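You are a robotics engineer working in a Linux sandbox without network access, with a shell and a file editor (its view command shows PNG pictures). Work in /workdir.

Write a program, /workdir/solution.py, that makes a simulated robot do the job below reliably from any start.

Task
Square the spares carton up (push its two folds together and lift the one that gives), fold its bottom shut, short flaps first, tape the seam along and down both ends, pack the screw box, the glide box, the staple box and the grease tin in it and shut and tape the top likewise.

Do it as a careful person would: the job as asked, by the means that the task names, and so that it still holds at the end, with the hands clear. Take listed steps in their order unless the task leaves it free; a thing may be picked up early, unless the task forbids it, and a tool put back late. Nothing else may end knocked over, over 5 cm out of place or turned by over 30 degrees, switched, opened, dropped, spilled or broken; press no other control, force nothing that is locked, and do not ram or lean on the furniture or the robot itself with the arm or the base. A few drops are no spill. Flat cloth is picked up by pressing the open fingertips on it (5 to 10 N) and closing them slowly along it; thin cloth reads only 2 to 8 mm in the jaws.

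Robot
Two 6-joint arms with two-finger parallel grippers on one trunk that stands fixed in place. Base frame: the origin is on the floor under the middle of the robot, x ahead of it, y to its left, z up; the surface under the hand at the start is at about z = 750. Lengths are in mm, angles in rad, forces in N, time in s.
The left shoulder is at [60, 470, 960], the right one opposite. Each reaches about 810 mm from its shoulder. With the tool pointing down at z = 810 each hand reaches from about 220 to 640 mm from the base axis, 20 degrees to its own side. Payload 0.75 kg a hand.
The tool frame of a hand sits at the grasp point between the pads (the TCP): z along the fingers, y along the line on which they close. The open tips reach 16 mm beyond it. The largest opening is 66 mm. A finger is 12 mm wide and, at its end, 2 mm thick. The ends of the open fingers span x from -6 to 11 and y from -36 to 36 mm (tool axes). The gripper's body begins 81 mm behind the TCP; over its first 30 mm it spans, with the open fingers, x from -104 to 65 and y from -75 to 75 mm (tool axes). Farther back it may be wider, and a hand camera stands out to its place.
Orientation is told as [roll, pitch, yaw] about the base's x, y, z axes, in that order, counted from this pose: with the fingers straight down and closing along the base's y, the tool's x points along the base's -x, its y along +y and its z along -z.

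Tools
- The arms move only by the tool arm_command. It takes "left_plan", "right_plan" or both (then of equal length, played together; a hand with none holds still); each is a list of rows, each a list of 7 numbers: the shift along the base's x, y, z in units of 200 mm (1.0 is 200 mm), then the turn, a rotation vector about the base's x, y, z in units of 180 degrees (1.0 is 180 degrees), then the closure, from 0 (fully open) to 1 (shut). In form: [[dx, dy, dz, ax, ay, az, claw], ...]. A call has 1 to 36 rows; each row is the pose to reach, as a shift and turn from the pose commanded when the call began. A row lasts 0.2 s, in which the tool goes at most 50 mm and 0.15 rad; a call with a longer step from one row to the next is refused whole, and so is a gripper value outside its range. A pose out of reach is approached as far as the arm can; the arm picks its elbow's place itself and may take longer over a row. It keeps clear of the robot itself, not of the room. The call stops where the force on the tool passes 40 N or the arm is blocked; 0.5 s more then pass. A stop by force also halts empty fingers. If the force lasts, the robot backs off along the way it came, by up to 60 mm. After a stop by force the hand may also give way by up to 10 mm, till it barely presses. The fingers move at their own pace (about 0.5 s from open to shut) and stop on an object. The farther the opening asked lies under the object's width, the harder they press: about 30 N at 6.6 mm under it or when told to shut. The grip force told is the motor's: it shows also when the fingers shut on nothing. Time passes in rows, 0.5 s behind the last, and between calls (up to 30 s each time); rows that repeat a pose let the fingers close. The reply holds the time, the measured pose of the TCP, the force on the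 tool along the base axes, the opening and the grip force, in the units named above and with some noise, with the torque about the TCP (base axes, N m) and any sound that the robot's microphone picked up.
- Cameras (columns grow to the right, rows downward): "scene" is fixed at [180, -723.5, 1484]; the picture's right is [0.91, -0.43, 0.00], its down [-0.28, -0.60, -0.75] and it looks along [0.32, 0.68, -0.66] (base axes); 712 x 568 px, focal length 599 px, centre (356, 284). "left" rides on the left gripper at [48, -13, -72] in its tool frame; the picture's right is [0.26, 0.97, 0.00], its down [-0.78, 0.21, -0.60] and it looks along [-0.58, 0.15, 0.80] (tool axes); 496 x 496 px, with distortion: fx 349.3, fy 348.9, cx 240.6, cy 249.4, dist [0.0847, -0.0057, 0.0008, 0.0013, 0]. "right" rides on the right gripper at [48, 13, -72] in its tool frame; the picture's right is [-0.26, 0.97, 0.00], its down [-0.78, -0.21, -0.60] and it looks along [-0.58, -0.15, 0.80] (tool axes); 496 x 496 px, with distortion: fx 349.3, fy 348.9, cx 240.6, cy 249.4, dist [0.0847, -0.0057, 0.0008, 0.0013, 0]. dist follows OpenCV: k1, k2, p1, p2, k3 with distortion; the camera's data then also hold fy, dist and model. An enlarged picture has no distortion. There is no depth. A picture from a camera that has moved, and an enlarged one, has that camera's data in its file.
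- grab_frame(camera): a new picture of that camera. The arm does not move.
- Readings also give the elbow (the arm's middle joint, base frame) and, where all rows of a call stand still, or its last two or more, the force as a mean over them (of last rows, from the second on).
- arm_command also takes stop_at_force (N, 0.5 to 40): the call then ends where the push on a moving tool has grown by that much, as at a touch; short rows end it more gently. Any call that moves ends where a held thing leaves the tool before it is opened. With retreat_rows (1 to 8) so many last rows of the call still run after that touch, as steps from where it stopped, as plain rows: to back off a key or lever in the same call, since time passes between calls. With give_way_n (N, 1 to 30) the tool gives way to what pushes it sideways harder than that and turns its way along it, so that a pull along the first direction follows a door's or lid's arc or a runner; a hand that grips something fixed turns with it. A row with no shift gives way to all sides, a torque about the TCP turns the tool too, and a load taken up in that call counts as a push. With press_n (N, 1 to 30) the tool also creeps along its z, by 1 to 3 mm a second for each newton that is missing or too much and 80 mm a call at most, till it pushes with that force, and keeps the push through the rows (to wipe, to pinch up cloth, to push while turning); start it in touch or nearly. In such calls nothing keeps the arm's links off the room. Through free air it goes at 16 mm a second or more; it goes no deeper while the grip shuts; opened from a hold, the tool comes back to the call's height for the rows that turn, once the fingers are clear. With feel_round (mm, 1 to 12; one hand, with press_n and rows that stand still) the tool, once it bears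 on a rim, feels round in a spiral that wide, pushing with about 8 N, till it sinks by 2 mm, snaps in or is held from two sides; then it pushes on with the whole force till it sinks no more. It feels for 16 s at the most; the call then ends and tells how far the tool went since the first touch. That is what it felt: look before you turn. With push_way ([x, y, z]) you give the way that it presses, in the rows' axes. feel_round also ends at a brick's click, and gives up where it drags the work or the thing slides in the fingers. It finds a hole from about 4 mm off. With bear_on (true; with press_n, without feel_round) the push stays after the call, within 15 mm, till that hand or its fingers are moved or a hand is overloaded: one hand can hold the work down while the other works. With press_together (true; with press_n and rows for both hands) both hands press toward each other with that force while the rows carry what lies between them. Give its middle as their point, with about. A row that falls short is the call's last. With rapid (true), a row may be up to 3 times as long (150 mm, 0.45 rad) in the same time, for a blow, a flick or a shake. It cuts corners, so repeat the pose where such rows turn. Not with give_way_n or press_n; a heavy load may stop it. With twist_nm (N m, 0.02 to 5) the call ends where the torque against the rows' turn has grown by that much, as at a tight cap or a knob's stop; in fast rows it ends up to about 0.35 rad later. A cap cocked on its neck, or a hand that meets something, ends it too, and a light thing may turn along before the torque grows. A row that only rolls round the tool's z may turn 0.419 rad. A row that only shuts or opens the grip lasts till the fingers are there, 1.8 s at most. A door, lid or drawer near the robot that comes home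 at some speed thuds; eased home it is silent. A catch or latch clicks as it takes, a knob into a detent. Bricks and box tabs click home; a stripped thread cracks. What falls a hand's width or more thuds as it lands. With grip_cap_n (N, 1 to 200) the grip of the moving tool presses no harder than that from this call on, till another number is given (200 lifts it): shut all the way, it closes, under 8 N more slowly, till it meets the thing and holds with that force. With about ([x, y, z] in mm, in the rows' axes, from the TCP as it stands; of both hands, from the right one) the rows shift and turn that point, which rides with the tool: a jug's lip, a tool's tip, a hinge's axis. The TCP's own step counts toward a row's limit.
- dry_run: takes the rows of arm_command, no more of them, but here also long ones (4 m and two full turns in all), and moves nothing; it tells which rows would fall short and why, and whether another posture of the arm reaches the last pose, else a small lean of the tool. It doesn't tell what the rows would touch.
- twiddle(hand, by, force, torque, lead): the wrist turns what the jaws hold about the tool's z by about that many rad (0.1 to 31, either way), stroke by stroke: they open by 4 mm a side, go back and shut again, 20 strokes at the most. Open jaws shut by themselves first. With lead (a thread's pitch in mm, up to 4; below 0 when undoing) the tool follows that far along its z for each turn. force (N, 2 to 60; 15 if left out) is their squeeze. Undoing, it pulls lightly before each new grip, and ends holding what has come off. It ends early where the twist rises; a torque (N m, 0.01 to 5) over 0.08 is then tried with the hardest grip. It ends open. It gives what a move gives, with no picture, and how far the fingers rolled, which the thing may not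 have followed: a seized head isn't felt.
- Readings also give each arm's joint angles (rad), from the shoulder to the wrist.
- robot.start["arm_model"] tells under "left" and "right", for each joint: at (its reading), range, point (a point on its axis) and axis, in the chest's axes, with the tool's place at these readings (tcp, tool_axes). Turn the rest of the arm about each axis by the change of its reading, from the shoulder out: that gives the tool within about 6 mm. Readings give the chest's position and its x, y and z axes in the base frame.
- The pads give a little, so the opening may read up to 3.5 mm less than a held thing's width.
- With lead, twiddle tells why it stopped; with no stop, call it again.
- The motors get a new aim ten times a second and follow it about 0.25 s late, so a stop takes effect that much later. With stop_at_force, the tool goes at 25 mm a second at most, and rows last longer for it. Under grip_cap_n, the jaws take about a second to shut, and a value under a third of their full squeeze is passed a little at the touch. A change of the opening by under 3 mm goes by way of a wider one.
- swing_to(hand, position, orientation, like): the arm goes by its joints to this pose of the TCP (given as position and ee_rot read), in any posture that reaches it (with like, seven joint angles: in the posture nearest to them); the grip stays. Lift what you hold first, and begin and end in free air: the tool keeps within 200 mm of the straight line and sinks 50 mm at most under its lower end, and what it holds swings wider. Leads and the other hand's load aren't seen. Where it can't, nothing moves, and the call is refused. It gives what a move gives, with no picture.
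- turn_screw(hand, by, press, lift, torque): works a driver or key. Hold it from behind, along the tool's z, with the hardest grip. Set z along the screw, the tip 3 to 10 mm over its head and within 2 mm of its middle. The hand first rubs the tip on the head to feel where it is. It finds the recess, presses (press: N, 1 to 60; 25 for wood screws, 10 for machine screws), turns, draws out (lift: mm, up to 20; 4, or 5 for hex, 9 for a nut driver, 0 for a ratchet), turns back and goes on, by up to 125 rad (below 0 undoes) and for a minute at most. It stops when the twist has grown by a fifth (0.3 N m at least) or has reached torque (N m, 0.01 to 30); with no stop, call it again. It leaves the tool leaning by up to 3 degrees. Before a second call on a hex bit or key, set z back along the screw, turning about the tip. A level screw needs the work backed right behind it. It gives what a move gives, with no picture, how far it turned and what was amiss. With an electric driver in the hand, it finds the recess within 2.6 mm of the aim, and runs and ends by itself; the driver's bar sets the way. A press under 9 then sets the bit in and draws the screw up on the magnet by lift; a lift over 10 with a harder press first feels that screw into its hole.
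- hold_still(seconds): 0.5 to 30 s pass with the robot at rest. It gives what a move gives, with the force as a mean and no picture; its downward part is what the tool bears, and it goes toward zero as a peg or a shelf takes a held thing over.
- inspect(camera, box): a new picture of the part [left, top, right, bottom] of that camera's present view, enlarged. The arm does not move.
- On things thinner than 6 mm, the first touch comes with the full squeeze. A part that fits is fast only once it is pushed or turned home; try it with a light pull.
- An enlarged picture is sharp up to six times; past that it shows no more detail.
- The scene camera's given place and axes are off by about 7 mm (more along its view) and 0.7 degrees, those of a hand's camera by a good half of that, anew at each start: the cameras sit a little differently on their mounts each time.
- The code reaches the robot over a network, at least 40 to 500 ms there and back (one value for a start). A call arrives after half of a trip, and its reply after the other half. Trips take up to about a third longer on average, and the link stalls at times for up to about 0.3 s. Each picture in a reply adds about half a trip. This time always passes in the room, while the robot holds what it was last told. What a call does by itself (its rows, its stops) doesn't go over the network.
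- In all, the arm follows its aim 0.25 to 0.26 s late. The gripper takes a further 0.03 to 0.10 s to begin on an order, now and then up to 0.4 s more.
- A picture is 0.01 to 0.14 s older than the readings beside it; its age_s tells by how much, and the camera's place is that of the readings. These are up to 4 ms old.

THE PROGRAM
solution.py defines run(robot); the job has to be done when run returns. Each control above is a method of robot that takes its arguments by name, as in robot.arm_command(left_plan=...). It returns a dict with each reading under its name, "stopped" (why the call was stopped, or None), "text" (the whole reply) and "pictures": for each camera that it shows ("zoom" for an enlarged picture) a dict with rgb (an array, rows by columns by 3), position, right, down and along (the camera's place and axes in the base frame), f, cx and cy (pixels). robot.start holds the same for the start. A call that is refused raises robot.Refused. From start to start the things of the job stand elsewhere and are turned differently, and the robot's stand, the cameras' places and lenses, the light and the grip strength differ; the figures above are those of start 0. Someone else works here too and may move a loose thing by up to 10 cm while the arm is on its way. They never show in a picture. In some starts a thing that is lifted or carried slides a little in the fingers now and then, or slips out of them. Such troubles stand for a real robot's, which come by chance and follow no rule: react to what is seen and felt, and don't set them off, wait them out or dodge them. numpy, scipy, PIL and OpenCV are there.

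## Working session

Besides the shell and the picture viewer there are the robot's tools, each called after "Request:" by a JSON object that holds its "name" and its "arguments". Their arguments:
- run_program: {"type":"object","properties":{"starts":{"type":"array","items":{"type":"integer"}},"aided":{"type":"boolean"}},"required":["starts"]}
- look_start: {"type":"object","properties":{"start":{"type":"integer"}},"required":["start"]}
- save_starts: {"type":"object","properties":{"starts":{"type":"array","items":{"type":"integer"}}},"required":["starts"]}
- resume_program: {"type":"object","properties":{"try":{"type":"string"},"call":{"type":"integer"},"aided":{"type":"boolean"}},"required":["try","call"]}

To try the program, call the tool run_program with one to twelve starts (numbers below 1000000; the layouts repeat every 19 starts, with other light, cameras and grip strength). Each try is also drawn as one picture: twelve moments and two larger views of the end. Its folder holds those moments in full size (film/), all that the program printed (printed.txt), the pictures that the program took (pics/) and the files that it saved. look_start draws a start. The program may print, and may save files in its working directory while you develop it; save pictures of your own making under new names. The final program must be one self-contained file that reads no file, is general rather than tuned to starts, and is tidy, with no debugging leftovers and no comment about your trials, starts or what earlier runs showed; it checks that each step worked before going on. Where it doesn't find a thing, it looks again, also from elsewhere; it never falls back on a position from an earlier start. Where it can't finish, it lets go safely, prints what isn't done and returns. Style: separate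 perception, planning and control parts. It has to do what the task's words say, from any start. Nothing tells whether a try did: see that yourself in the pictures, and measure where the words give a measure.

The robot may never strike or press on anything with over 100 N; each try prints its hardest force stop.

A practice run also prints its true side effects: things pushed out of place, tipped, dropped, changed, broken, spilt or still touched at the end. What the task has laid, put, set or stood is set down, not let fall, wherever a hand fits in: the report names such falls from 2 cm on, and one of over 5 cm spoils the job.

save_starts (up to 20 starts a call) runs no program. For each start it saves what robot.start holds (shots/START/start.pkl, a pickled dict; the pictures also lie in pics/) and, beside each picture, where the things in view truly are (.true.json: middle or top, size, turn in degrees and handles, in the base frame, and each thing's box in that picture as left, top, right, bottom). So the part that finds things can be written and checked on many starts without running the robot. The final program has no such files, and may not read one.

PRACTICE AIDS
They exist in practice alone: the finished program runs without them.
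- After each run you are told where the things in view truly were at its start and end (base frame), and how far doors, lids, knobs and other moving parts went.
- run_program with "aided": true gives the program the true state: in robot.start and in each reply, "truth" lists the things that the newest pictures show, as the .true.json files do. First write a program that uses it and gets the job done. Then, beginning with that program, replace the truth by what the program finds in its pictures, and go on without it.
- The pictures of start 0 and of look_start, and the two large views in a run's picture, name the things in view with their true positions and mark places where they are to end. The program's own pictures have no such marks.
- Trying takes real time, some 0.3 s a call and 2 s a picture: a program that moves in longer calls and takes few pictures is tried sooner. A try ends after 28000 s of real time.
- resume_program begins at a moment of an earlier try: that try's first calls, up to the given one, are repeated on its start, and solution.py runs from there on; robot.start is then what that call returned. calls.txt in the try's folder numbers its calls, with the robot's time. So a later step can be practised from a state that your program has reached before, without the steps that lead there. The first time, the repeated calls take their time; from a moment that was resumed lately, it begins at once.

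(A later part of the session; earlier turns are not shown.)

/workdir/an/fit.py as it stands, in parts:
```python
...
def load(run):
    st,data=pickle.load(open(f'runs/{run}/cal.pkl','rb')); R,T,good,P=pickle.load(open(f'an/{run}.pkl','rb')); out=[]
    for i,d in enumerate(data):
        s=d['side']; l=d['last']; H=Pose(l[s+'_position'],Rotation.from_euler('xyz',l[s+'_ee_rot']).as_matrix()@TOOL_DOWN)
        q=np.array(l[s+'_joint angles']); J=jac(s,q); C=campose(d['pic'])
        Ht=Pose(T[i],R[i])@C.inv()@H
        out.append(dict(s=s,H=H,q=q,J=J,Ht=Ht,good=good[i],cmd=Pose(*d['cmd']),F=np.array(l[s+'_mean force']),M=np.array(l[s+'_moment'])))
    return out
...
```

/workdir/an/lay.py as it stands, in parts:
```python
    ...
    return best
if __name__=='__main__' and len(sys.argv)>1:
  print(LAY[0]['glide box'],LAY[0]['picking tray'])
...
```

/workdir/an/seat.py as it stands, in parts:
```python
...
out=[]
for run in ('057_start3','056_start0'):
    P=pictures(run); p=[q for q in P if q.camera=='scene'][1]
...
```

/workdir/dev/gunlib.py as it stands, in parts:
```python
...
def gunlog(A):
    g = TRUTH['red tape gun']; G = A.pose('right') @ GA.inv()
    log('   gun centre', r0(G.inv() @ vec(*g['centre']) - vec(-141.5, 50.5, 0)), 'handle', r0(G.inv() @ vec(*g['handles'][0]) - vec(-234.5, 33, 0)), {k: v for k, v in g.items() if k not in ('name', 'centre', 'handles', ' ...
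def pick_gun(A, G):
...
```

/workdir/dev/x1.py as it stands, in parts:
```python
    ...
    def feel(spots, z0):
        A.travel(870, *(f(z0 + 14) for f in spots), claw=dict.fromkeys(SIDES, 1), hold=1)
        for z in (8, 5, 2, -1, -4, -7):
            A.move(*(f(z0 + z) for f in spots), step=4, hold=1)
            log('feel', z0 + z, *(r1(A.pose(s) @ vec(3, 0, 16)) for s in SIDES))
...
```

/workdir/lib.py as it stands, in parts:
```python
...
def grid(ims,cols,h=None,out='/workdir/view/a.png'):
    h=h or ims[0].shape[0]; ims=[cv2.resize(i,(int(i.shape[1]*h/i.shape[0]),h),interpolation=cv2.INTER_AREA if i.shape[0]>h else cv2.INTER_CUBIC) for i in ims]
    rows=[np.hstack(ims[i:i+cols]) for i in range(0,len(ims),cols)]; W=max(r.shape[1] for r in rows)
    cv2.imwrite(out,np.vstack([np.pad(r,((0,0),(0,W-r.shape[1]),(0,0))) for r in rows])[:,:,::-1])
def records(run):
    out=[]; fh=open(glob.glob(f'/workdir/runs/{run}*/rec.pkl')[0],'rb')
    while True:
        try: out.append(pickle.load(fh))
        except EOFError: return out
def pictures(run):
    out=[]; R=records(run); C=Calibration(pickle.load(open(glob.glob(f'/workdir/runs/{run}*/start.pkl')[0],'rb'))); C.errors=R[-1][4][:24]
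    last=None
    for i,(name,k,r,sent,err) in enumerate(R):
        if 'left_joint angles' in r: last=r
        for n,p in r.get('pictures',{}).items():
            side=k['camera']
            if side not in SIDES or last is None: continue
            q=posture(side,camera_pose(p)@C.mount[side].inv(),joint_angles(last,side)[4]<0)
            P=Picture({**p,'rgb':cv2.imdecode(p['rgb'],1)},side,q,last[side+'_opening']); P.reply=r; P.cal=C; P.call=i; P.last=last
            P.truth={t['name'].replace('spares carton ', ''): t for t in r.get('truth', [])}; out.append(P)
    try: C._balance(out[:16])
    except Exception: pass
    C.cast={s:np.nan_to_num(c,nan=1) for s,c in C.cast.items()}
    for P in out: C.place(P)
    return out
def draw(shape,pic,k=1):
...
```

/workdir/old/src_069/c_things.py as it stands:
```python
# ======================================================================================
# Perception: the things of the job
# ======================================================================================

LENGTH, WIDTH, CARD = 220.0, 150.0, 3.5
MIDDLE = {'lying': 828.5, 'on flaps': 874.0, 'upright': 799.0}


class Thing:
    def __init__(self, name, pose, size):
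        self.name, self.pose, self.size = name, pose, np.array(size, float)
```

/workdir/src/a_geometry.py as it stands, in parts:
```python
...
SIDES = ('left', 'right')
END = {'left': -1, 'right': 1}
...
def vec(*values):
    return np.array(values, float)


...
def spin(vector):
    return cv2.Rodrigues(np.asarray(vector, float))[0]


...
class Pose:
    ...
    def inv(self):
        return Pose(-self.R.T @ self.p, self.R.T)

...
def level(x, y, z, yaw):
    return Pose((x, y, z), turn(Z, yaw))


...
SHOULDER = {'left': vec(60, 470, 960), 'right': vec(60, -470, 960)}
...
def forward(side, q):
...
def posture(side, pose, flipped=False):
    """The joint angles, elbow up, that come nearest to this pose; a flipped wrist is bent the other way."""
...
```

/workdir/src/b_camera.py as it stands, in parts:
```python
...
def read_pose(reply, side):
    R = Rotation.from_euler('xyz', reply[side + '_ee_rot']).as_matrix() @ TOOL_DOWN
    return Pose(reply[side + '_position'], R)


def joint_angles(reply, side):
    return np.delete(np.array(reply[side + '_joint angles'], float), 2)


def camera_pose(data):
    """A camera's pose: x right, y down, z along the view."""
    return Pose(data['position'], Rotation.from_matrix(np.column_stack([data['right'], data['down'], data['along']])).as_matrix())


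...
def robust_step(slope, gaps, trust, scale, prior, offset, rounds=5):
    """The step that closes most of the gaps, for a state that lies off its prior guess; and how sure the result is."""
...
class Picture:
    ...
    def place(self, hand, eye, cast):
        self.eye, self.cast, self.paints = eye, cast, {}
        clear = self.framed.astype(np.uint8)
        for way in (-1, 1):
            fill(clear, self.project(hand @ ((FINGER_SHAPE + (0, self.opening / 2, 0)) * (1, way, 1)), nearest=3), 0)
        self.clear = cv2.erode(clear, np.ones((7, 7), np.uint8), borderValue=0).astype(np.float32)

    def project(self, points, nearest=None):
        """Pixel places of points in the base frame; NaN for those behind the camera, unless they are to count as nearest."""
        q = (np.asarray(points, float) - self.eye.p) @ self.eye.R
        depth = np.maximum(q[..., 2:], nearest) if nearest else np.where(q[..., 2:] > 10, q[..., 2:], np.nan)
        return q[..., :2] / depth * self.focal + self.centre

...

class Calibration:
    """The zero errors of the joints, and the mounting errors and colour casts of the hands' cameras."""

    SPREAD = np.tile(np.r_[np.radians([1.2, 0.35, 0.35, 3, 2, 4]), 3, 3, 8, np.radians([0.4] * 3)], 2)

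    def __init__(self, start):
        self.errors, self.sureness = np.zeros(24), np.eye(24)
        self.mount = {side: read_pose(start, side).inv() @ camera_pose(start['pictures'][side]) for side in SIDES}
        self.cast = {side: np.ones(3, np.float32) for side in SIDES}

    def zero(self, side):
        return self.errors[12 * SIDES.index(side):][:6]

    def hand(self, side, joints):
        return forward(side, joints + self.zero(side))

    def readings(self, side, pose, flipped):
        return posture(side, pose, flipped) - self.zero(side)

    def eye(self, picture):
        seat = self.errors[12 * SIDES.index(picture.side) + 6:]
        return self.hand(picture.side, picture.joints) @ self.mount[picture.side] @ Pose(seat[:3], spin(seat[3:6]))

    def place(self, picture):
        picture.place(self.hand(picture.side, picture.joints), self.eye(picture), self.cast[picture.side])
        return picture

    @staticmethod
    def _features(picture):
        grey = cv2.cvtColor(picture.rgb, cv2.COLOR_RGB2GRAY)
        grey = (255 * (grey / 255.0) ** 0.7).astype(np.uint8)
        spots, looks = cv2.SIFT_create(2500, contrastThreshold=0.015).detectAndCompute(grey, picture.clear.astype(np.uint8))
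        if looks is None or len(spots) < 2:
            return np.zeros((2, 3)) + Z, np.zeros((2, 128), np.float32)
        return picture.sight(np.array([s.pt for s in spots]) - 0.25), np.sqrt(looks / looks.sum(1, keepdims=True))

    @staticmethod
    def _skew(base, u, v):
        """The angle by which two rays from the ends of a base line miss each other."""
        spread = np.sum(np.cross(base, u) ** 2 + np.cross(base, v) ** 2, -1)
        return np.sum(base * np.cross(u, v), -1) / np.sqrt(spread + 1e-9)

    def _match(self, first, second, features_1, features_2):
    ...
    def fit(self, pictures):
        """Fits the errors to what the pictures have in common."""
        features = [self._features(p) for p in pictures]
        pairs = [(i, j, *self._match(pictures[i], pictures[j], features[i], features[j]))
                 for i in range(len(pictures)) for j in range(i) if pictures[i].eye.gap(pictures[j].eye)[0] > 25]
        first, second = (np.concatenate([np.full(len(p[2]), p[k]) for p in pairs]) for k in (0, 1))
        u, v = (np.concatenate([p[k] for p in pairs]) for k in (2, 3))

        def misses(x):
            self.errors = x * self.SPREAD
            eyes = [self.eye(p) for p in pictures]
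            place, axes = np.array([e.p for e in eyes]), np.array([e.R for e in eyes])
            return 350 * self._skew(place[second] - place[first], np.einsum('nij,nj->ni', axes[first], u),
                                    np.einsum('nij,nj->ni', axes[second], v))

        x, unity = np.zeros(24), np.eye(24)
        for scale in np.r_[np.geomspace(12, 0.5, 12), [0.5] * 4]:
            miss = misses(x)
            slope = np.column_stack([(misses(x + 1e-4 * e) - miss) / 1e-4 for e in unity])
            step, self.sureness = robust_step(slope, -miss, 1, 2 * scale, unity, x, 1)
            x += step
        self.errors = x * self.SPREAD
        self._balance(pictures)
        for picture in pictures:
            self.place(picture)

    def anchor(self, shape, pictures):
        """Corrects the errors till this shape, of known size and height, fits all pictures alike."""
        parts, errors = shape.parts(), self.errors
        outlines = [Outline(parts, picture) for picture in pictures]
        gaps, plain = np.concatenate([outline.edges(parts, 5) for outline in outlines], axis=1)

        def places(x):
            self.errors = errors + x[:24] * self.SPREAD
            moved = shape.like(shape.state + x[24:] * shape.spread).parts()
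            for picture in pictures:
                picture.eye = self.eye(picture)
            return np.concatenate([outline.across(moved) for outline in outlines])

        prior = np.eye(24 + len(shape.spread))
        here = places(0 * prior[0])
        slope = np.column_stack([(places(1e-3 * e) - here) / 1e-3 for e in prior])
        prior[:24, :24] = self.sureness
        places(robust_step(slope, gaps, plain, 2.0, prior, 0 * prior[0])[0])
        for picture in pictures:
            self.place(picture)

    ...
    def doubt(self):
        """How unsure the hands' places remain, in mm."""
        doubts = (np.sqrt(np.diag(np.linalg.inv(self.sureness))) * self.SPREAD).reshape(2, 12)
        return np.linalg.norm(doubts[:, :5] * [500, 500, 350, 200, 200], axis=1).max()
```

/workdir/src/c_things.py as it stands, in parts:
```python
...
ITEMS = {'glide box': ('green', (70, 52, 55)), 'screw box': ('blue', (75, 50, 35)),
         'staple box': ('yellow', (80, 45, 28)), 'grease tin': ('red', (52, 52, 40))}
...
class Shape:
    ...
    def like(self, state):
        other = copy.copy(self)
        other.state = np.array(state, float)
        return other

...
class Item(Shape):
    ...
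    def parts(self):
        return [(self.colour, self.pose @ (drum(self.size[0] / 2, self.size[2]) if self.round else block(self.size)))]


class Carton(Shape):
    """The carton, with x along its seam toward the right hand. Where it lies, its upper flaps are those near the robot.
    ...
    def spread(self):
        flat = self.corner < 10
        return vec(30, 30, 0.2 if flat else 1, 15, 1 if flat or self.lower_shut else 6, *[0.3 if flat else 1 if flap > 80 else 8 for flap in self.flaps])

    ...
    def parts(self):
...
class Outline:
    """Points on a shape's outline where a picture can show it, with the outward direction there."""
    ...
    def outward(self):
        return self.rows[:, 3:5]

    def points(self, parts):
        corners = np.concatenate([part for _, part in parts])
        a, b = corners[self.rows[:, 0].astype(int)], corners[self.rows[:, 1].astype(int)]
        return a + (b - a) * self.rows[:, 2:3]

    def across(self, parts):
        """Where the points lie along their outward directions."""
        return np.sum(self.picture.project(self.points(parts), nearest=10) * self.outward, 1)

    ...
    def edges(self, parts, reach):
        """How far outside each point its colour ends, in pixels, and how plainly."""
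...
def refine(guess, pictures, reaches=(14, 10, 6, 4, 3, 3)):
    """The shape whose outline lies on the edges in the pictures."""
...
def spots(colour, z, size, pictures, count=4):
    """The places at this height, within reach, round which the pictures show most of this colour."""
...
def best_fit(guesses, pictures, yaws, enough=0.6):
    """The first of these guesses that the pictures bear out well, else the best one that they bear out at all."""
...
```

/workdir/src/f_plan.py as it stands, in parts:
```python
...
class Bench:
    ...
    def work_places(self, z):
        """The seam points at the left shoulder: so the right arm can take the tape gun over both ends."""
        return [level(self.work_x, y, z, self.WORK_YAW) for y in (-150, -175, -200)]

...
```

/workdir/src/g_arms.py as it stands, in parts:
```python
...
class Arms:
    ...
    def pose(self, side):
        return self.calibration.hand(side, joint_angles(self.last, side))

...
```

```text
truly, at the end (base frame, mm): spares carton middle [362.0, -163.0, 752.0], turned -89.0 degrees; screw box middle [354.0, 271.0, 771.0], turned -167.0 degrees; spares carton inside top [320.0, -164.0, 828.0], turned -89.0 degrees; glide box middle [288.0, 149.0, 781.0], turned -167.0 degrees; staple box middle [265.0, 248.0, 768.0], turned -167.0 degrees; grease tin middle [378.0, 170.0, 774.0], turned -167.0 degrees; spares carton left bottom flap middle [279.0, -130.0, 758.0], turned to 0.0 degrees (shut 90.0, open 0.0); spares carton front bottom flap middle [276.0, -165.0, 752.0], turned to 0.1 degrees (shut 90.0, open 0.0); spares carton left wall middle [361.0, -128.0, 758.0], turned to 2.0 degrees (shut 90.0, open 0.0); picking tray middle [321.0, 210.0, 757.0], turned -167.0 degrees; spares carton back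 bottom flap middle [280.0, -315.0, 761.0], turned to 0.0 degrees (shut 90.0, open 0.0); spares carton right bottom flap middle [284.0, -350.0, 754.0], turned to 0.0 degrees (shut 90.0, open 0.0); spares carton back wall middle [366.0, -313.0, 761.0], turned to 178.0 degrees (shut 90.0, open 0.0); spares carton left top flap middle [444.0, -126.0, 758.0], turned to 0.0 degrees (shut 90.0, open 0.0); spares carton front top flap middle [449.0, -161.0, 752.0], turned to 0.1 degrees (shut 90.0, open 0.0); spares carton right wall middle [367.0, -348.0, 754.0], turned to 2.0 degrees (shut 90.0, open 0.0)
truly, parts that move: spares carton left wall turns from 90 (shut) to 0 (open) degrees: 2 at the start, 2 to 2 on the way, 2 at the end; spares carton left bottom flap turns from 90 (shut) to 0 (open) degrees: 0 at the start, 0 to 0 on the way, 0 at the end; spares carton front bottom flap turns from 90 (shut) to 0 (open) degrees: 0 at the start, 0 to 0.1 on the way, 0.1 at the end; spares carton left top flap turns from 90 (shut) to 0 (open) degrees: 0 at the start, 0 to 0 on the way, 0 at the end; spares carton front top flap turns from 90 (shut) to 0 (open) degrees: 0 at the start, 0 to 0.1 on the way, 0.1 at the end; spares carton back wall turns from 90 (shut) to 0 (open) degrees: 178 at the start, 178 to 178 on the way, 178 at the end; spares carton back bottom flap turns from 90 (shut) to 0 (open) degrees: 0 at the start, 0 to 0 on the way, 0 at the end; spares carton back top flap turns from 90 (shut) to 0 (open) degrees: 0 at the start, 0 to 0 on the way, 0 at the end
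Traceback (most recent call last):
  File "solution.py", line 1151, in run
    feel([down('left', 125, 110), down('right', 125, -110)], 832)
    ~~~~^^^^^^^^^^^^^^^^^^^^^^^^^^^^^^^^^^^^^^^^^^^^^^^^^^^^^^^^^
  File "solution.py", line 1148, in feel
    A.move(*(f(z0 + z) for f in spots), step=4, hold=1)
    ~~~~~~^^^^^^^^^^^^^^^^^^^^^^^^^^^^^^^^^^^^^^^^^^^^^
  File "solution.py", line 1041, in move
    self._take_reply(self.robot.arm_command(**{s + '_plan': [self._row(s, pose) for pose in r[:n]] for s, r in rows.items()}, **options))
    ~~~~~~~~~~~~~~~~^^^^^^^^^^^^^^^^^^^^^^^^^^^^^^^^^^^^^^^^^^^^^^^^^^^^^^^^^^^^^^^^^^^^^^^^^^^^^^^^^^^^^^^^^^^^^^^^^^^^^^^^^^^^^^^^^^^^^
  File "solution.py", line 975, in _take_reply
    raise (Slip if 'left the tool' in str(why) else Trouble)(why)
<run_path>.Trouble: left hand out of reach, approached as far as the arm can
```

```bash
cd /workdir; for d in runs/070_*; do echo $d $(grep CAL $d/log.txt | cut -c1-8) $(grep feel $d/log.txt | sed 's/feel //; s/\[[^,]*,[^,]*,//g; s/\]//g' | tr '\n' '|') $(grep 'reach' $d/log.txt | cut -c1-200); done; grep -a "out of reach" -A3 runs/070_start24/calls.txt | head; grep feel runs/070_start24/log.txt | tail -3
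```

```text
runs/070_start20 CAL 0.75 765 760.7 763.1|762 760.0 761.9|759 759.8 761.9|756 760.0 761.1|753 760.8 761.1|750 760.7 760.9| ! right hand out of reach, approached as far as the arm can row 17 (row 17: the arm would meet the other arm; short by 6.0 mm and 0.017 rad)
runs/070_start21 CAL 0.71 765 763.4 764.0|762 762.7 763.6|759 762.8 763.6|756 762.1 762.7|753 762.3 762.7|
runs/070_start23 CAL 0.90 765 760.6 764.2|762 759.7 761.8|759 759.7 761.0|756 760.6 760.3|753 760.7 759.9|750 764.2 758.2| ! right hand out of reach, approached as far as the arm can row 13 (row 13: the arm would meet the other arm; short by 16.0 mm and 0.035 rad)
runs/070_start24 CAL 0.86 765 760.3 764.3|762 759.6 761.3|759 759.0 761.3|756 759.2 760.8|753 759.2 760.8|750 759.3 760.6|840 833.6 843.4|837 831.9 841.5|834 831.9 840.6| ! left hand out of reach, approached as far as the arm can row 2 (row 2: the arm would meet the robot's body; short by 3.0 mm and 0.0 rad)
runs/070_start27 CAL 0.72 765 763.0 765.2|762 763.2 762.7|759 763.4 761.8|756 762.3 761.8|753 762.4 761.5|
runs/070_start28 CAL 0.62 765 763.4 763.3|762 761.3 762.5|759 760.7 762.5|756 759.7 762.5|753 759.9 762.5|
runs/070_start29 CAL 0.73 765 763.3 763.6|762 761.7 762.9|759 762.5 762.9|756 762.0 762.4|
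runs/070_start31 CAL 1.00 765 763.8 765.5|762 763.9 765.3|759 762.9 764.6|756 763.0 764.5|
runs/070_start33 CAL 0.69 765 763.5 763.7|762 762.2 763.3|759 762.4 762.5|756 762.4 762.5|753 762.0 762.3|
runs/070_start34 CAL 0.69 765 760.5 764.7|762 759.5 761.4|759 760.0 759.1|756 759.1 758.3|753 758.5 758.3|750 759.1 757.9|840 840.9 838.4|837 837.4 835.0|834 836.0 832.8| ! left hand out of reach, approached as far as the arm can row 1 (row 1: the arm would meet the robot's body; short by 3.0 mm and 0.0 rad)
feel 840 [118.3, 118.7, 833.6] [136.8, -109.1, 843.4]
feel 837 [118.3, 119.1, 831.9] [136.8, -108.9, 841.5]
feel 834 [118.3, 118.7, 831.9] [136.8, -108.9, 840.6]
```

```bash
cd /workdir && cat > an/cache.py <<'E'
from lib import *
from multiprocessing import Pool
def one(run):
    P=pictures(run)[:20]; C=P[0].cal; C.errors=np.zeros(24)
    for p in P: C.place(p)
    T={}
    for p in P: T.update(p.truth)
    F=[C._features(p) for p in P]
    pairs=[(i,j,*C._match(P[i],P[j],F[i],F[j])) for i in range(len(P)) for j in range(i) if P[i].eye.gap(P[j].eye)[0]>25]
    C.fit(P[:16])
    for p in P: C.place(p)
    marks=[]
    for n in ['spares carton',*ITEMS]:
        t=T[n]
        g=Carton(*(level(*t['centre'],t['yaw'])@vec(75,0,0))[:2],t['yaw'],True,False,2) if 'carton' in n else Item(n,*t['centre'][:2],t['foot_top_z'][0],t['yaw'])
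        f=refine(g,P[:16]); parts=f.parts()
        for i,p in enumerate(P):
            o=Outline(parts,p)
            if len(o.rows)<8: continue
            gap,pl=o.edges(parts,6); k=pl>.6
            marks.append((n,i,(f.pose.inv()@o.points(parts))[k],o.outward[k],(o.across(parts)+gap)[k],g.pose))
    for p in P: p.rgb=p.paints=p.clear=p.framed=p.reply=p.last=None
    pickle.dump((P,C,pairs,marks,T),open(f'an/c_{run}.pkl','wb'))
    return run
runs=[os.path.basename(d) for d in sorted(glob.glob('runs/070_*'))]+['057_start6','057_start3','056_start0','052_start17','051_start7']
for r in runs[int(sys.argv[1])::2]: print(one(r))
E
(./py an/cache.py 0 & ./py an/cache.py 1; wait) | wc -l
cat > an/model.py <<'E'
from lib import *
import __main__, lib
from scipy.optimize import least_squares
D={os.path.basename(f)[2:-4]:pickle.load(open(f,'rb')) for f in sorted(glob.glob('an/c_0*.pkl'))}
def torques(side,q):
    p=forward(side,q); at=lambda q: (forward(side,q)@vec(-15,0,-110))[2]
    return vec(*((at(q+1e-4*e)-at(q))/1e-4 for e in np.eye(6)))/vec(500,500,300,100,100,100)
TERMS={'base':Calibration.SPREAD[:12],'sag':np.radians([.5,.5,1,1]),'shoulder':np.full(3,4.),'tilt':np.radians([.4,.4]),'links':np.full(3,2.),'focal':np.array([.005])}
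def eyes(P,C,x,terms):
    n=sum(len(TERMS[t]) for t in terms); out=[];hands=[]
    for p in P:
        v=x[n*SIDES.index(p.side):][:n]; e={}
        for t in terms: e[t],v=v[:len(TERMS[t])]*TERMS[t],v[len(TERMS[t]):]
        q=p.joints+e['base'][:6]
        if 'sag' in e:
            if not hasattr(p,'tq'): p.tq=torques(p.side,p.joints)
            q[1:5]-=e['sag']*p.tq[1:5]
        H=forward(p.side,q)
        if 'shoulder' in e: H=H+e['shoulder']
        if 'tilt' in e: Q=spin([*e['tilt'],0]); H=Pose(SHOULDER[p.side]+Q@(H.p-SHOULDER[p.side]),Q@H.R)
        if 'links' in e:
            U=spin(END[p.side]*q[0]*Z)@spin(q[1]*Y); H=H+U@vec(e['links'][0],0,e['links'][1])+U@spin((q[2]-math.pi/2)*Y)@X*e['links'][2]
        out.append(H@C.mount[p.side]@Pose(e['base'][6:9],spin(e['base'][9:])))
    return out
def fit(run,terms,truth=False,npic=16):
    P,C,pairs,marks,T=D[run]; pairs=[p for p in pairs if p[0]<npic]
    first,second=(np.concatenate([np.full(len(p[2]),p[k]) for p in pairs]) for k in (0,1)); u,v=(np.concatenate([p[k] for p in pairs]) for k in (2,3))
    def misses(x):
        E=eyes(P,C,x,terms); place,axes=np.array([e.p for e in E]),np.array([e.R for e in E])
        return 350*C._skew(place[second]-place[first],np.einsum('nij,nj->ni',axes[first],u),np.einsum('nij,nj->ni',axes[second],v))
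    n=sum(len(TERMS[t]) for t in terms); x=np.zeros(2*n); b=C.errors/C.SPREAD; x[:12]=b[:12]; x[n:n+12]=b[12:]; I=np.eye(2*n)
    for s in (1,.7,.5,.5,.5,.5):
        m=misses(x); J=np.column_stack([(misses(x+1e-4*e)-m)/1e-4 for e in I]); x=x+robust_step(J,-m,1,2*s,I,x,2)[0]
    m=misses(x); return x,np.median(np.abs(m)),len(m)
def score(run,x,terms):
    P,C,pairs,marks,T=D[run]; E=eyes(P,C,x,terms); out={}
    for p,e in zip(P,E): p.eye=e
    for key,names,side in (('FL',['spares carton'],'left'),('FR',['spares carton'],'right'),('IL',list(ITEMS),'left')):
        M=[m for m in marks if m[0] in names and P[m[1]].side==side]
        def res(d): return np.concatenate([np.sum(P[i].project((pose@level(0,0,0,d[3]))@pts+d[:3])*o,1)-a for n,i,pts,o,a,pose in M])
        out[key]=least_squares(res,np.zeros(4),loss='cauchy',f_scale=1).x[:3]
    return out
if __name__=='__main__':
    for terms in eval(sys.argv[1]):
        print(terms); S=[]
        for run in D:
            x,m,n=fit(run,terms); s=score(run,x,terms); S.append(np.concatenate(list(s.values())))
            if len(sys.argv)>2: print(run[4:].ljust(8),'%.3f'%m,n,S[-1].round(1),(x[12:len(x)//2]).round(1),x[len(x)//2+12:].round(1))
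            S[-1]=np.r_[S[-1],m]
        S=np.array(S); print(' mean',S.mean(0),'\n sd  ',S.std(0),' L-R rms',np.sqrt(((S[:,:3]-S[:,3:6])**2).mean(0)))
E
./py an/model.py "[['base']]" v
```

```text
15
['base']
start7   0.157 2600 [-5.4 -1.6  1.6 -3.5 -0.3 -2.  -2.6 -0.7  5. ] [] []
start17  0.181 2722 [ 1.9 -0.1 -1.3  2.5 -0.2 -2.8  3.3 -0.4 -1.5] [] []
start0   0.187 2455 [ 1.4 -0.9 -1.3  1.4  2.1 -1.3  0.3  0.5 -3. ] [] []
start3   0.181 2488 [ 0.5  0.5 -2.4  0.4  3.6 -1.4 -6.   4.4  1.7] [] []
start6   0.170 2622 [ 4.9  0.4  3.5  5.   3.   3.1 -0.5 -8.4  0.4] [] []
start20  0.190 2584 [-4.9 -4.1 -1.7 -6.1 -1.3 -0.6 -3.9 -1.4  2.3] [] []
start21  0.245 2685 [-1.2  2.5  0.5 -0.9  4.1  0.7 -3.   4.4  1.9] [] []
start23  0.232 2410 [-3.6 -2.1 -4.6 -6.4  2.4 -1.3  4.  -8.3 -4.8] [] []
start24  0.222 2564 [-0.3  2.5 -0.8  1.5  4.6 -3.1 -1.6  3.1  2. ] [] []
start27  0.164 2600 [-2.1 -2.1  1.8 -0.6 -0.1 -0.9 -0.7  0.6  0.2] [] []
start28  0.220 2944 [ 5.  -2.   0.1  5.2  0.  -1.1  4.9  1.2  2.3] [] []
start29  0.182 2711 [-2.4 -4.3  0.8 -2.1 -0.8  0.4  1.5 -3.5  1. ] [] []
start31  0.254 2099 [ -7.8   0.2   4.9  -7.    1.4   4.    6.3 -10.6   4.7] [] []
start33  0.184 2734 [-4.  -5.4  0.  -4.  -3.9  1.1  3.2 -3.   1.4] [] []
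start34  0.204 2833 [-9.7 -2.5 -3.3 -7.5 -2.9 -5.3 -1.3 -2.3 -2.9] [] []
 mean [-1.85 -1.27 -0.15 -1.49  0.77 -0.69  0.27 -1.62  0.72  0.2 ] 
 sd   [4.09 2.25 2.42 4.06 2.44 2.27 3.4  4.42 2.67 0.03]  L-R rms [1.27 2.4  1.82]
```

```bash
cd /workdir && (./py an/model.py "[['base','sag'],['base','shoulder'],['base','focal','links']]" > /tmp/o1 & ./py an/model.py "[['base','tilt'],['base','sag','shoulder','tilt','links']]" >/tmp/o2; wait); cat /tmp/o1 /tmp/o2; python3 - <<'E'
import pickle
for s in (0,3,6):
    d=pickle.load(open(f'/workdir/shots/{s}/start.pkl','rb')); m=d['arm_model']['left']
    print(s, d['chest position'], [j['point'] for j in m['joints']] if 'joints' in m else m)
E
```

```text
['base', 'sag']
 mean [-1.76 -1.34  0.06 -1.34  0.84 -0.73  0.16 -2.28  0.8   0.18] 
 sd   [4.06 2.22 2.38 4.03 2.32 2.4  3.54 4.28 2.25 0.02]  L-R rms [1.03 2.57 1.76]
['base', 'shoulder']
 mean [-1.91 -1.46 -0.   -1.51  0.91 -0.88  0.15 -1.76  0.97  0.18] 
 sd   [3.95 2.66 2.26 3.93 2.12 2.46 3.44 4.16 2.31 0.02]  L-R rms [1.   2.91 1.97]
['base', 'focal', 'links']
 mean [-1.55 -1.28 -0.23 -1.33  0.97 -0.72  0.09 -2.02  0.91  0.19] 
 sd   [3.69 3.07 2.5  3.8  2.4  2.23 3.91 4.74 2.34 0.03]  L-R rms [1.08 2.69 1.7 ]
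['base', 'tilt']
 mean [-1.95 -1.24  0.16 -1.51  0.8  -0.68  0.18 -2.11  0.82  0.18] 
 sd   [4.06 2.51 1.71 4.01 2.54 2.01 3.43 4.31 2.35 0.02]  L-R rms [0.86 2.42 1.28]
['base', 'sag', 'shoulder', 'tilt', 'links']
 mean [-1.63 -1.46 -0.06 -1.32  0.94 -0.88  0.28 -2.49  0.74  0.17] 
 sd   [3.65 2.48 1.76 3.76 2.11 2.06 3.37 4.46 2.2  0.02]  L-R rms [0.55 2.79 1.2 ]
0 [-0.1, -0.0, 960.1] {'at': [0.88575, 0.17698, 0.0, 1.32645, 0.00105, 1.65283, 0.88174], 'range': [[-3.05433, 3.05433], [-1.81514, 1.22173], [0.0, 0.0], [0.03491, 3.10669], [-3.05433, 3.05433], [-1.8326, 2.19911], [-3.05433, 3.05433]], 'point': [[60.0, 470.0, -48.1], [60.0, 470.0, 0.0], [60.0, 470.0, 0.0], [130.5, 383.7, 284.8], [256.8, 229.1, 298.3], [319.9, 151.9, 305.0], [318.8, 153.0, 200.3]], 'axis': [[0.0, 0.0, -1.0], [0.7744, 0.6326, 0.0], [0.0, 0.0, 0.0], [0.7744, 0.6326, 0.0], [-0.6312, 0.7727, -0.0672], [0.7745, 0.6326, -0.001], [0.0101, -0.0108, 0.9999]], 'slides': [False, False, False, False, False, False, False], 'tcp': [317.9, 154.0, 105.3], 'tool_axes': [[-1.0, 0.0033, 0.0093], [0.0034, 0.9999, 0.0108], [-0.0093, 0.0108, -0.9999]]}
3 [-0.0, -0.1, 960.1] {'at': [0.70232, 0.09879, 0.0, 1.49784, 0.00209, 1.56067, 0.69848], 'range': [[-3.05433, 3.05433], [-1.81514, 1.22173], [0.0, 0.0], [0.03491, 3.10669], [-3.05433, 3.05433], [-1.8326, 2.19911], [-3.05433, 3.05433]], 'point': [[60.0, 470.0, -48.0], [60.0, 470.0, 0.0], [60.0, 470.0, 0.0], [127.8, 412.6, 292.7], [280.4, 283.4, 287.5], [356.8, 218.8, 284.9], [355.3, 219.7, 180.1]], 'axis': [[0.0, 0.0, -1.0], [0.646, 0.7633, 0.0], [0.0, 0.0, 0.0], [0.646, 0.7633, 0.0], [-0.7631, 0.6458, 0.026], [0.646, 0.7633, -0.0021], [0.0134, -0.0086, 0.9999]], 'slides': [False, False, False, False, False, False, False], 'tcp': [354.1, 220.6, 85.2], 'tool_axes': [[-0.9999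, 0.0029, 0.0127], [0.003, 1.0, 0.0086], [-0.0126, 0.0086, -0.9999]]}
6 [0.1, 0.1, 959.8] {'at': [0.96744, 0.56566, 0.00017, 1.07181, 0.0007, 1.52245, 0.95976], 'range': [[-3.05433, 3.05433], [-1.81514, 1.22173], [0.0, 0.0], [0.03491, 3.10669], [-3.05433, 3.05433], [-1.8326, 2.19911], [-3.05433, 3.05433]], 'point': [[60.0, 470.0, -48.1], [60.0, 470.0, 0.0], [60.0, 470.0, 0.0], [179.8, 296.2, 221.3], [293.0, 131.9, 208.0], [349.6, 49.7, 201.3], [348.5, 51.3, 96.6]], 'axis': [[0.0, 0.0, -1.0], [0.8234, 0.5674, 0.0], [0.0, 0.0, 0.0], [0.8234, 0.5674, 0.0], [-0.5661, 0.8216, 0.0667], [0.8234, 0.5674, -0.0006], [0.011, -0.0148, 0.9998]], 'slides': [False, False, False, False, False, False, False], 'tcp': [347.5, 52.7, 1.6], 'tool_axes': [[-0.9999, 0.0067, 0.0103], [0.0069, 0.9999, 0.0147], [-0.0102, 0.0148, -0.9998]]}
```

```bash
cd /workdir && sed -i "s/t\['foot_top_z'\]\[0\],t\['yaw'\])/t['foot_top_z'][0],t['yaw']+90*(t['size'][1]>t['size'][0]))/; s/P=pictures(run)\[:20\]/P=pictures(run)[:20 if run[:3]=='070' else 16]/" an/cache.py && (./py an/cache.py 0 & ./py an/cache.py 1; wait) | wc -l; sed -i "s/x\[:3\]$/x[:3+(key=='FL')]/; s/S\[:,3:6\]/S[:,4:7]/" an/model.py; (./py an/model.py "[['base']]" v > /tmp/o1 & ./py an/model.py "[['base','tilt']]" v >/tmp/o2; wait); cat /tmp/o1 /tmp/o2
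```

```text
15
['base']
start7   0.157 2600 [-5.4 -1.6  1.6 -0.7 -3.5 -0.3 -2.  -3.   1.4 -0.8] [] []
start17  0.181 2722 [ 2.4 -2.5 -3.2  0.2  2.6  0.4 -3.5  2.  -1.8 -3.2] [] []
start0   0.187 2455 [ 1.4 -0.9 -1.3  0.1  1.4  2.1 -1.3  0.   1.1 -1.4] [] []
start3   0.181 2488 [ 0.5  0.5 -2.4  1.4  0.4  3.6 -1.4 -6.5  4.3 -0.4] [] []
start6   0.170 2622 [ 4.9  0.4  3.5  0.4  5.   3.   3.1 -0.3  3.3  2.7] [] []
start20  0.190 2584 [-4.9 -4.1 -1.7 -0.2 -6.1 -1.3 -0.6 -3.4 -2.1 -0.3] [] []
start21  0.245 2685 [-1.2  2.5  0.5  0.4 -0.9  4.1  0.7 -2.6  4.6 -0.6] [] []
start23  0.232 2410 [-3.6 -2.1 -4.6 -0.  -6.4  2.4 -1.3 -5.4  1.5 -3.3] [] []
start24  0.222 2564 [-0.3  2.5 -0.8  0.1  1.5  4.6 -3.1 -1.7  3.8 -2.3] [] []
start27  0.164 2600 [-2.1 -2.1  1.8 -0.2 -0.6 -0.1 -0.9  0.2  1.3 -0.5] [] []
start28  0.220 2944 [ 5.  -2.   0.1  0.   5.2  0.  -1.1  4.5 -1.  -0.9] [] []
start29  0.182 2711 [-2.4 -4.3  0.8 -0.1 -2.1 -0.8  0.4 -0.3 -1.4 -0.1] [] []
start31  0.254 2099 [-7.8  0.2  4.9 -0.5 -7.   1.4  4.  -6.4  1.1  3.6] [] []
start33  0.184 2734 [-4.  -5.4  0.  -0.7 -4.  -3.9  1.1  2.3 -3.5  0.8] [] []
start34  0.204 2833 [-9.7 -2.5 -3.3 -1.6 -7.5 -2.9 -5.3 -0.6  0.2 -2.2] [] []
 mean [-1.81 -1.43 -0.28 -0.07 -1.49  0.81 -0.74 -1.43  0.85 -0.6   0.2 ] 
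 sd   [4.13 2.24 2.52 0.64 4.06 2.43 2.33 3.08 2.38 1.84 0.03]  L-R rms [1.27 2.51 1.78]
['base', 'tilt']
start7   0.155 2600 [-4.7 -1.2  0.1 -0.7 -3.5 -0.4 -2.2 -2.7  2.  -1.3] [ 0.5 -0.1] [0.  0.1]
start17  0.183 2722 [ 2.3 -2.6 -3.   0.2  2.4  1.  -3.1  2.  -1.9 -3.1] [-0. -0.] [0.3 0. ]
start0   0.184 2455 [ 0.9 -1.3 -0.5  0.1  1.2  2.4 -1.2  0.   0.6 -0.8] [-0.2 -0.2] [0.1 0.2]
start3   0.177 2488 [-0.1  0.2 -0.6  1.5  0.2  3.9 -0.8 -6.9  3.6 -0.4] [-0.5  0.3] [ 0.1 -0.3]
start6   0.149 2622 [ 4.4  0.2  4.1  0.3  5.   2.4  2.6 -0.2  3.1  3.1] [-0.2 -0.3] [-0.3  0.3]
start20  0.183 2584 [-5.5 -4.4  0.4 -0.1 -6.2 -0.7  0.3 -4.  -2.7 -0.2] [-0.6  0.5] [-0.  -0.5]
start21  0.199 2685 [-1.2  2.3  0.7  0.3 -1.   4.1  0.5 -2.   4.  -0.4] [-0.3 -0.8] [0.  0.8]
start23  0.186 2410 [-5.3 -3.1 -2.  -0.3 -6.3  1.  -1.8 -5.6 -0.5 -2.3] [-0.7 -0.5] [-0.1  0.5]
start24  0.175 2564 [ 0.5  3.9 -1.2  0.3  1.2  5.8 -1.8 -2.1  5.4 -1.7] [0.7 0.6] [ 0.4 -0.6]
start27  0.157 2600 [-1.8 -2.1  0.7 -0.3 -0.6 -0.4 -1.6  0.5  1.5 -0.8] [ 0.2 -0.4] [-0.1  0.4]
start28  0.178 2944 [ 5.2 -2.  -0.4  0.1  5.2  0.3 -0.4  4.  -0.6 -1.2] [0.2 0.6] [ 0.2 -0.6]
start29  0.158 2711 [-2.5 -4.   1.3 -0.2 -1.9 -1.2 -0.8  0.  -1.7  0.1] [-0.3 -0.4] [-0.5  0.4]
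start31  0.232 2099 [-6.8  1.2  2.8 -0.3 -6.8  1.1  3.6 -6.6  2.7  3.3] [0.7 0.4] [-0.1 -0.4]
start33  0.184 2734 [-4.3 -5.7  1.  -0.7 -3.8 -4.3  0.7  1.9 -3.8  0.3] [-0.4  0.4] [-0.4 -0.4]
start34  0.205 2833 [-9.8 -2.5 -2.9 -1.6 -7.7 -2.4 -4.9 -0.6  0.1 -2. ] [-0.1 -0.1] [0.3 0.1]
 mean [-1.92 -1.4   0.03 -0.09 -1.5   0.84 -0.73 -1.48  0.78 -0.48  0.18] 
 sd   [4.09 2.51 1.87 0.64 4.02 2.54 2.06 3.11 2.61 1.69 0.02]  L-R rms [0.85 2.59 1.24]
```

```bash
cd /workdir && python3 - <<'E'
s=open('src/b_camera.py').read()
a=s.index('class Calibration:'); b=s.index('    def place(self, picture):')
s=s[:a]+'''class Calibration:
    """For each arm: the zero errors of its joints, how its shoulder and its camera sit, and that camera's colour cast."""

    SPREAD = np.tile(np.r_[np.radians([1.2, 0.35, 0.35, 3, 2, 4]), 3, 3, 8, np.radians([0.4] * 3), 3, 3, 3, np.radians([0.3, 0.3])], 2)

    def __init__(self, start):
        self.mount = {side: read_pose(start, side).inv() @ camera_pose(start['pictures'][side]) for side in SIDES}
        self.cast = {side: np.ones(3, np.float32) for side in SIDES}
        self.zero, self.camera, self.shoulder = {}, {}, {}
        self.sureness = np.eye(len(self.SPREAD))
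        self.assume(0 * self.SPREAD)

    def assume(self, errors):
        """Takes these errors, which count in spreads."""
        self.errors = errors
        for side, e in zip(SIDES, (errors * self.SPREAD).reshape(2, -1)):
            self.zero[side], self.camera[side] = e[:6], self.mount[side] @ Pose(e[6:9], spin(e[9:12]))
            self.shoulder[side] = Pose(SHOULDER[side] + e[12:15], spin([*e[15:], 0])) @ Pose(-SHOULDER[side])

    def hand(self, side, joints):
        return self.shoulder[side] @ forward(side, joints + self.zero[side])

    def readings(self, side, pose, flipped):
        return posture(side, self.shoulder[side].inv() @ pose, flipped) - self.zero[side]

    def eye(self, picture):
        return self.hand(picture.side, picture.joints) @ self.camera[picture.side]

'''+s[b:]
s=s.replace("            self.errors = x * self.SPREAD\n            eyes","            self.assume(x)\n            eyes")
s=s.replace("x, unity = np.zeros(24), np.eye(24)","x, unity = 0 * self.SPREAD, np.eye(len(self.SPREAD))")
s=s.replace("""            x += step
        self.errors = x * self.SPREAD
""","""            x = x + step
        self.assume(x)
""")
s=s.replace("parts, errors = shape.parts(), self.errors","parts, errors, n = shape.parts(), self.errors, len(self.errors)")
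s=s.replace("self.errors = errors + x[:24] * self.SPREAD","self.assume(errors + x[:n])").replace("x[24:]","x[n:]").replace("np.eye(24 + len","np.eye(n + len").replace("prior[:24, :24]","prior[:n, :n]")
s=s.replace(".reshape(2, 12)",".reshape(2, -1)")
s=s.replace("np.r_[np.geomspace(12, 0.5, 12), [0.5] * 4]","np.r_[np.geomspace(12, 0.5, 10), [0.5] * 3]")
s=s.replace("outline.edges(parts, 5)","outline.edges(parts, 6)")
open('src/b_camera.py','w').write(s)
s=open('lib.py').read()
s=s.replace("C.errors=R[-1][4][:24]","C.assume(R[-1][4] if len(R[-1][4])==34 else np.c_[R[-1][4][:24].reshape(2,12),np.zeros((2,5))].ravel()/C.SPREAD)")
open('lib.py','w').write(s)
s=open('src/c_things.py').read()
s=s.replace("return vec(30, 30, 0.2 if flat else 1, 15","return vec(30, 30, 0.3 if flat else 1, 15")
open('src/c_things.py','w').write(s)
E
cat > /tmp/p2.py <<'E'
from lib import *
runs=[os.path.basename(d) for d in sorted(glob.glob('runs/070_*'))]+['057_start6','057_start3','056_start0','052_start17']
for run in runs[int(sys.argv[1])::2]:
    A=pictures(run); P=A[:16]
    C=P[0].cal; C.assume(np.zeros(34))
    for p in P: C.place(p)
    t0=time.time(); C.fit(P); T={}
    for p in A[:20]: T.update(p.truth)
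    flat=best_fit([Carton(x,y,-90,True,False,2) for x,y,_ in spots('card',757,200,P)],P,range(-24,25,8))
    for _ in range(2): C.anchor(flat,P); flat=refine(flat.like([*flat.state[:2],750,*flat.state[3:]]),P)
    t1=time.time()
    t=T['spares carton']; G=level(*t['centre'][:2],0,t['yaw'])@level(*(flat.pose@vec(-75,0,0))[:2],0,flat.state[3]).inv()
    s='%s %.2f c%.1f z%.1f'%(run[9:],flat.match,flat.corner,flat.state[2]-750)
    for n,(col,size) in ITEMS.items():
        it=best_fit([Item(n,x,y,753.5) for x,y,_ in spots(col,753+size[2],70,P)],P,[0] if 'tin' in n else range(0,180,15))
        s+=' | '+(n[:2]+' None' if it is None else '%s %.2f'%((G@it.pose.p-T[n]['centre']).round(0),it.match))
    if run[:3]=='070':
        R=records(run); feel=[r[2] for r in R if r[0]=='arm_command' and len(r[1]['left_plan'])<4]
        s+=' feel '+str(np.array([[(C.hand(sd,joint_angles(r,sd))@vec(3,0,16))[2] for sd in SIDES] for r in feel[2:3]]).round(1))
        pickle.dump(C.errors,open(f'an/e_{run}.pkl','wb'))
    print(s,'%.0f %.0f'%(t1-t0,time.time()-t1))
E
(./py /tmp/p2.py 0 > /tmp/o1 & ./py /tmp/p2.py 1 >/tmp/o2; wait); cat /tmp/o1 /tmp/o2
```

```text
20 0.98 c1.9 z0.3 | [1. 2. 1.] 0.68 | [1. 3. 1.] 0.72 | [1. 2. 0.] 0.75 | gr None feel [[762.1 762.5]] 16 4
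23 0.98 c1.9 z0.0 | [-3.  4. -1.] 0.65 | [-3.  2. -0.] 0.62 | [-2.  3. -1.] 0.62 | [-5.  3. -1.] 0.67 feel [[762.6 761.8]] 14 5
27 0.97 c2.2 z0.1 | [ 1.  5. -1.] 0.79 | [ 1.  3. -1.] 0.84 | [ 1.  4. -1.] 0.79 | [-0.  5. -1.] 0.71 feel [[763.3 763.9]] 13 3
29 0.96 c2.1 z0.2 | [2. 3. 1.] 0.70 | [2. 3. 1.] 0.74 | [ 2.  3. -0.] 0.76 | [ 1.  2. -1.] 0.67 feel [[762.4 763.3]] 12 3
33 0.97 c2.2 z0.0 | [ 1.  2. -0.] 0.77 | sc None | [ 2.  2. -0.] 0.77 | gr None feel [[762.3 762.2]] 12 3
6 0.98 c2.5 z0.4 | [-2.  2. -1.] 0.79 | [-0.  3. -0.] 0.80 | [-2.  2. -0.] 0.73 | [-1.  3. -1.] 0.79 13 3
0 0.99 c1.8 z0.2 | gl None | [-0.  2.  0.] 0.75 | [-0.  2. -0.] 0.73 | [-1.  2. -1.] 0.70 13 3
21 0.97 c2.4 z0.1 | gl None | [1. 1. 0.] 0.65 | [ 1.  1. -1.] 0.72 | [ 2.  3. -1.] 0.66 feel [[762.2 763.8]] 16 4
24 0.96 c1.9 z0.2 | [-1.  2. -1.] 0.85 | [ 0.  3. -1.] 0.64 | [-0.  5.  0.] 0.71 | [-1.  2. -1.] 0.85 feel [[761.3 763.6]] 13 4
28 0.97 c2.3 z-0.0 | gl None | [1. 3. 1.] 0.75 | st None | [ 0.  2. -1.] 0.82 feel [[762.4 763.6]] 13 3
31 0.97 c2.5 z0.4 | gl None | [-2.  2. -1.] 0.67 | [-1.  3. -2.] 0.69 | gr None feel [[760.3 763.3]] 11 3
34 0.75 c-0.7 z-0.1 | [-2.  1. -0.] 0.82 | [-3.  3.  0.] 0.74 | [-4.  2.  0.] 0.64 | [-3.  3. -1.] 0.78 feel [[760.5 760.7]] 17 3
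3 0.98 c2.2 z0.1 | [ 4.  3. -0.] 0.69 | sc None | [ 5.  4. -0.] 0.69 | [ 4.  3. -1.] 0.86 13 4
17 0.97 c2.0 z-0.0 | [-0.  2. -0.] 0.80 | [0. 2. 1.] 0.74 | [-0.  1. -0.] 0.70 | [-0.  2. -2.] 0.69 13 3
```

```bash
cd /workdir && cat >> lib.py <<'E'
def survey_of(run):
    A=pictures(run); C=A[0].cal; f=f'/workdir/an/e_{run}.pkl'
    if os.path.exists(f): C.assume(pickle.load(open(f,'rb')))
    T={}
    for p in A: C.place(p); T.update(p.truth)
    return A,T
def true_item(T,n):
    t=T[n]; return Item(n,*t['centre'][:2],t['foot_top_z'][0],t['yaw']+90*(t['size'][1]>t['size'][0]))
def crop(im,c,r):
    x,y=int(np.clip(c[0]-r,0,im.shape[1]-2*r)),int(np.clip(c[1]-r,0,im.shape[0]-2*r)); return im[y:y+2*r,x:x+2*r]
E
cat > /tmp/p4.py <<'E'
from lib import *
ims=[]
for run,n in (('070_start20','grease tin'),('070_start33','screw box'),('070_start28','glide box')):
    A,T=survey_of(run); P=A[:16]; g=true_item(T,n); it=refine(g,P); print(run,n,it.match,it.doubt,it.state-g.state,spots(g.colour,753+g.size[2],70,P)[:,:2]-g.state[:2])
    V=sorted(P,key=lambda p:-len(Outline(it.parts(),p).rows))[:6]
    ims+=[crop(draw(it,p,2),2*p.project(it.pose.p),110) for p in V]
A,T=survey_of('070_start34'); P=A[:16]; flat=best_fit([Carton(x,y,-90,True,False,2) for x,y,_ in spots('card',757,200,P)],P,range(-24,25,8)); print(flat.state,flat.match)
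ims+=[draw(flat,p) for p in P[3:9]]
grid(ims,6,320)
E
./py /tmp/p4.py
```

```text
070_start20 grease tin 0.6021740768776566 0.7561819754260828 [-5.34  0.01 -0.24  2.81] [[  -36.  -878.]
 [   84.  -903.]
 [   -6.    -3.]
 [  269. -1108.]]
070_start33 screw box 0.5921982240520025 1.3892664907217909 [-1.1  -2.67 -0.7  -1.36] [[  6. -16.]
 [-59. 189.]]
070_start28 glide box 0.5579008516811189 1.2952306998916874 [ 2.68  0.76 -0.68  0.58] [[ 11. -59.]]Traceback (most recent call last):
  File "/tmp/p4.py", line 6, in <module>
    ims+=[crop(draw(it,p,2),2*p.project(it.pose.p),110) for p in V]
          ~~~~^^^^^^^^^^^^^^^^^^^^^^^^^^^^^^^^^^^^^^^^^
  File "/workdir/lib.py", line 57, in crop
    x,y=int(np.clip(c[0]-r,0,im.shape[1]-2*r)),int(np.clip(c[1]-r,0,im.shape[0]-2*r)); return im[y:y+2*r,x:x+2*r]
        ~~~^^^^^^^^^^^^^^^^^^^^^^^^^^^^^^^^^^^
ValueError: cannot convert float NaN to integer
```

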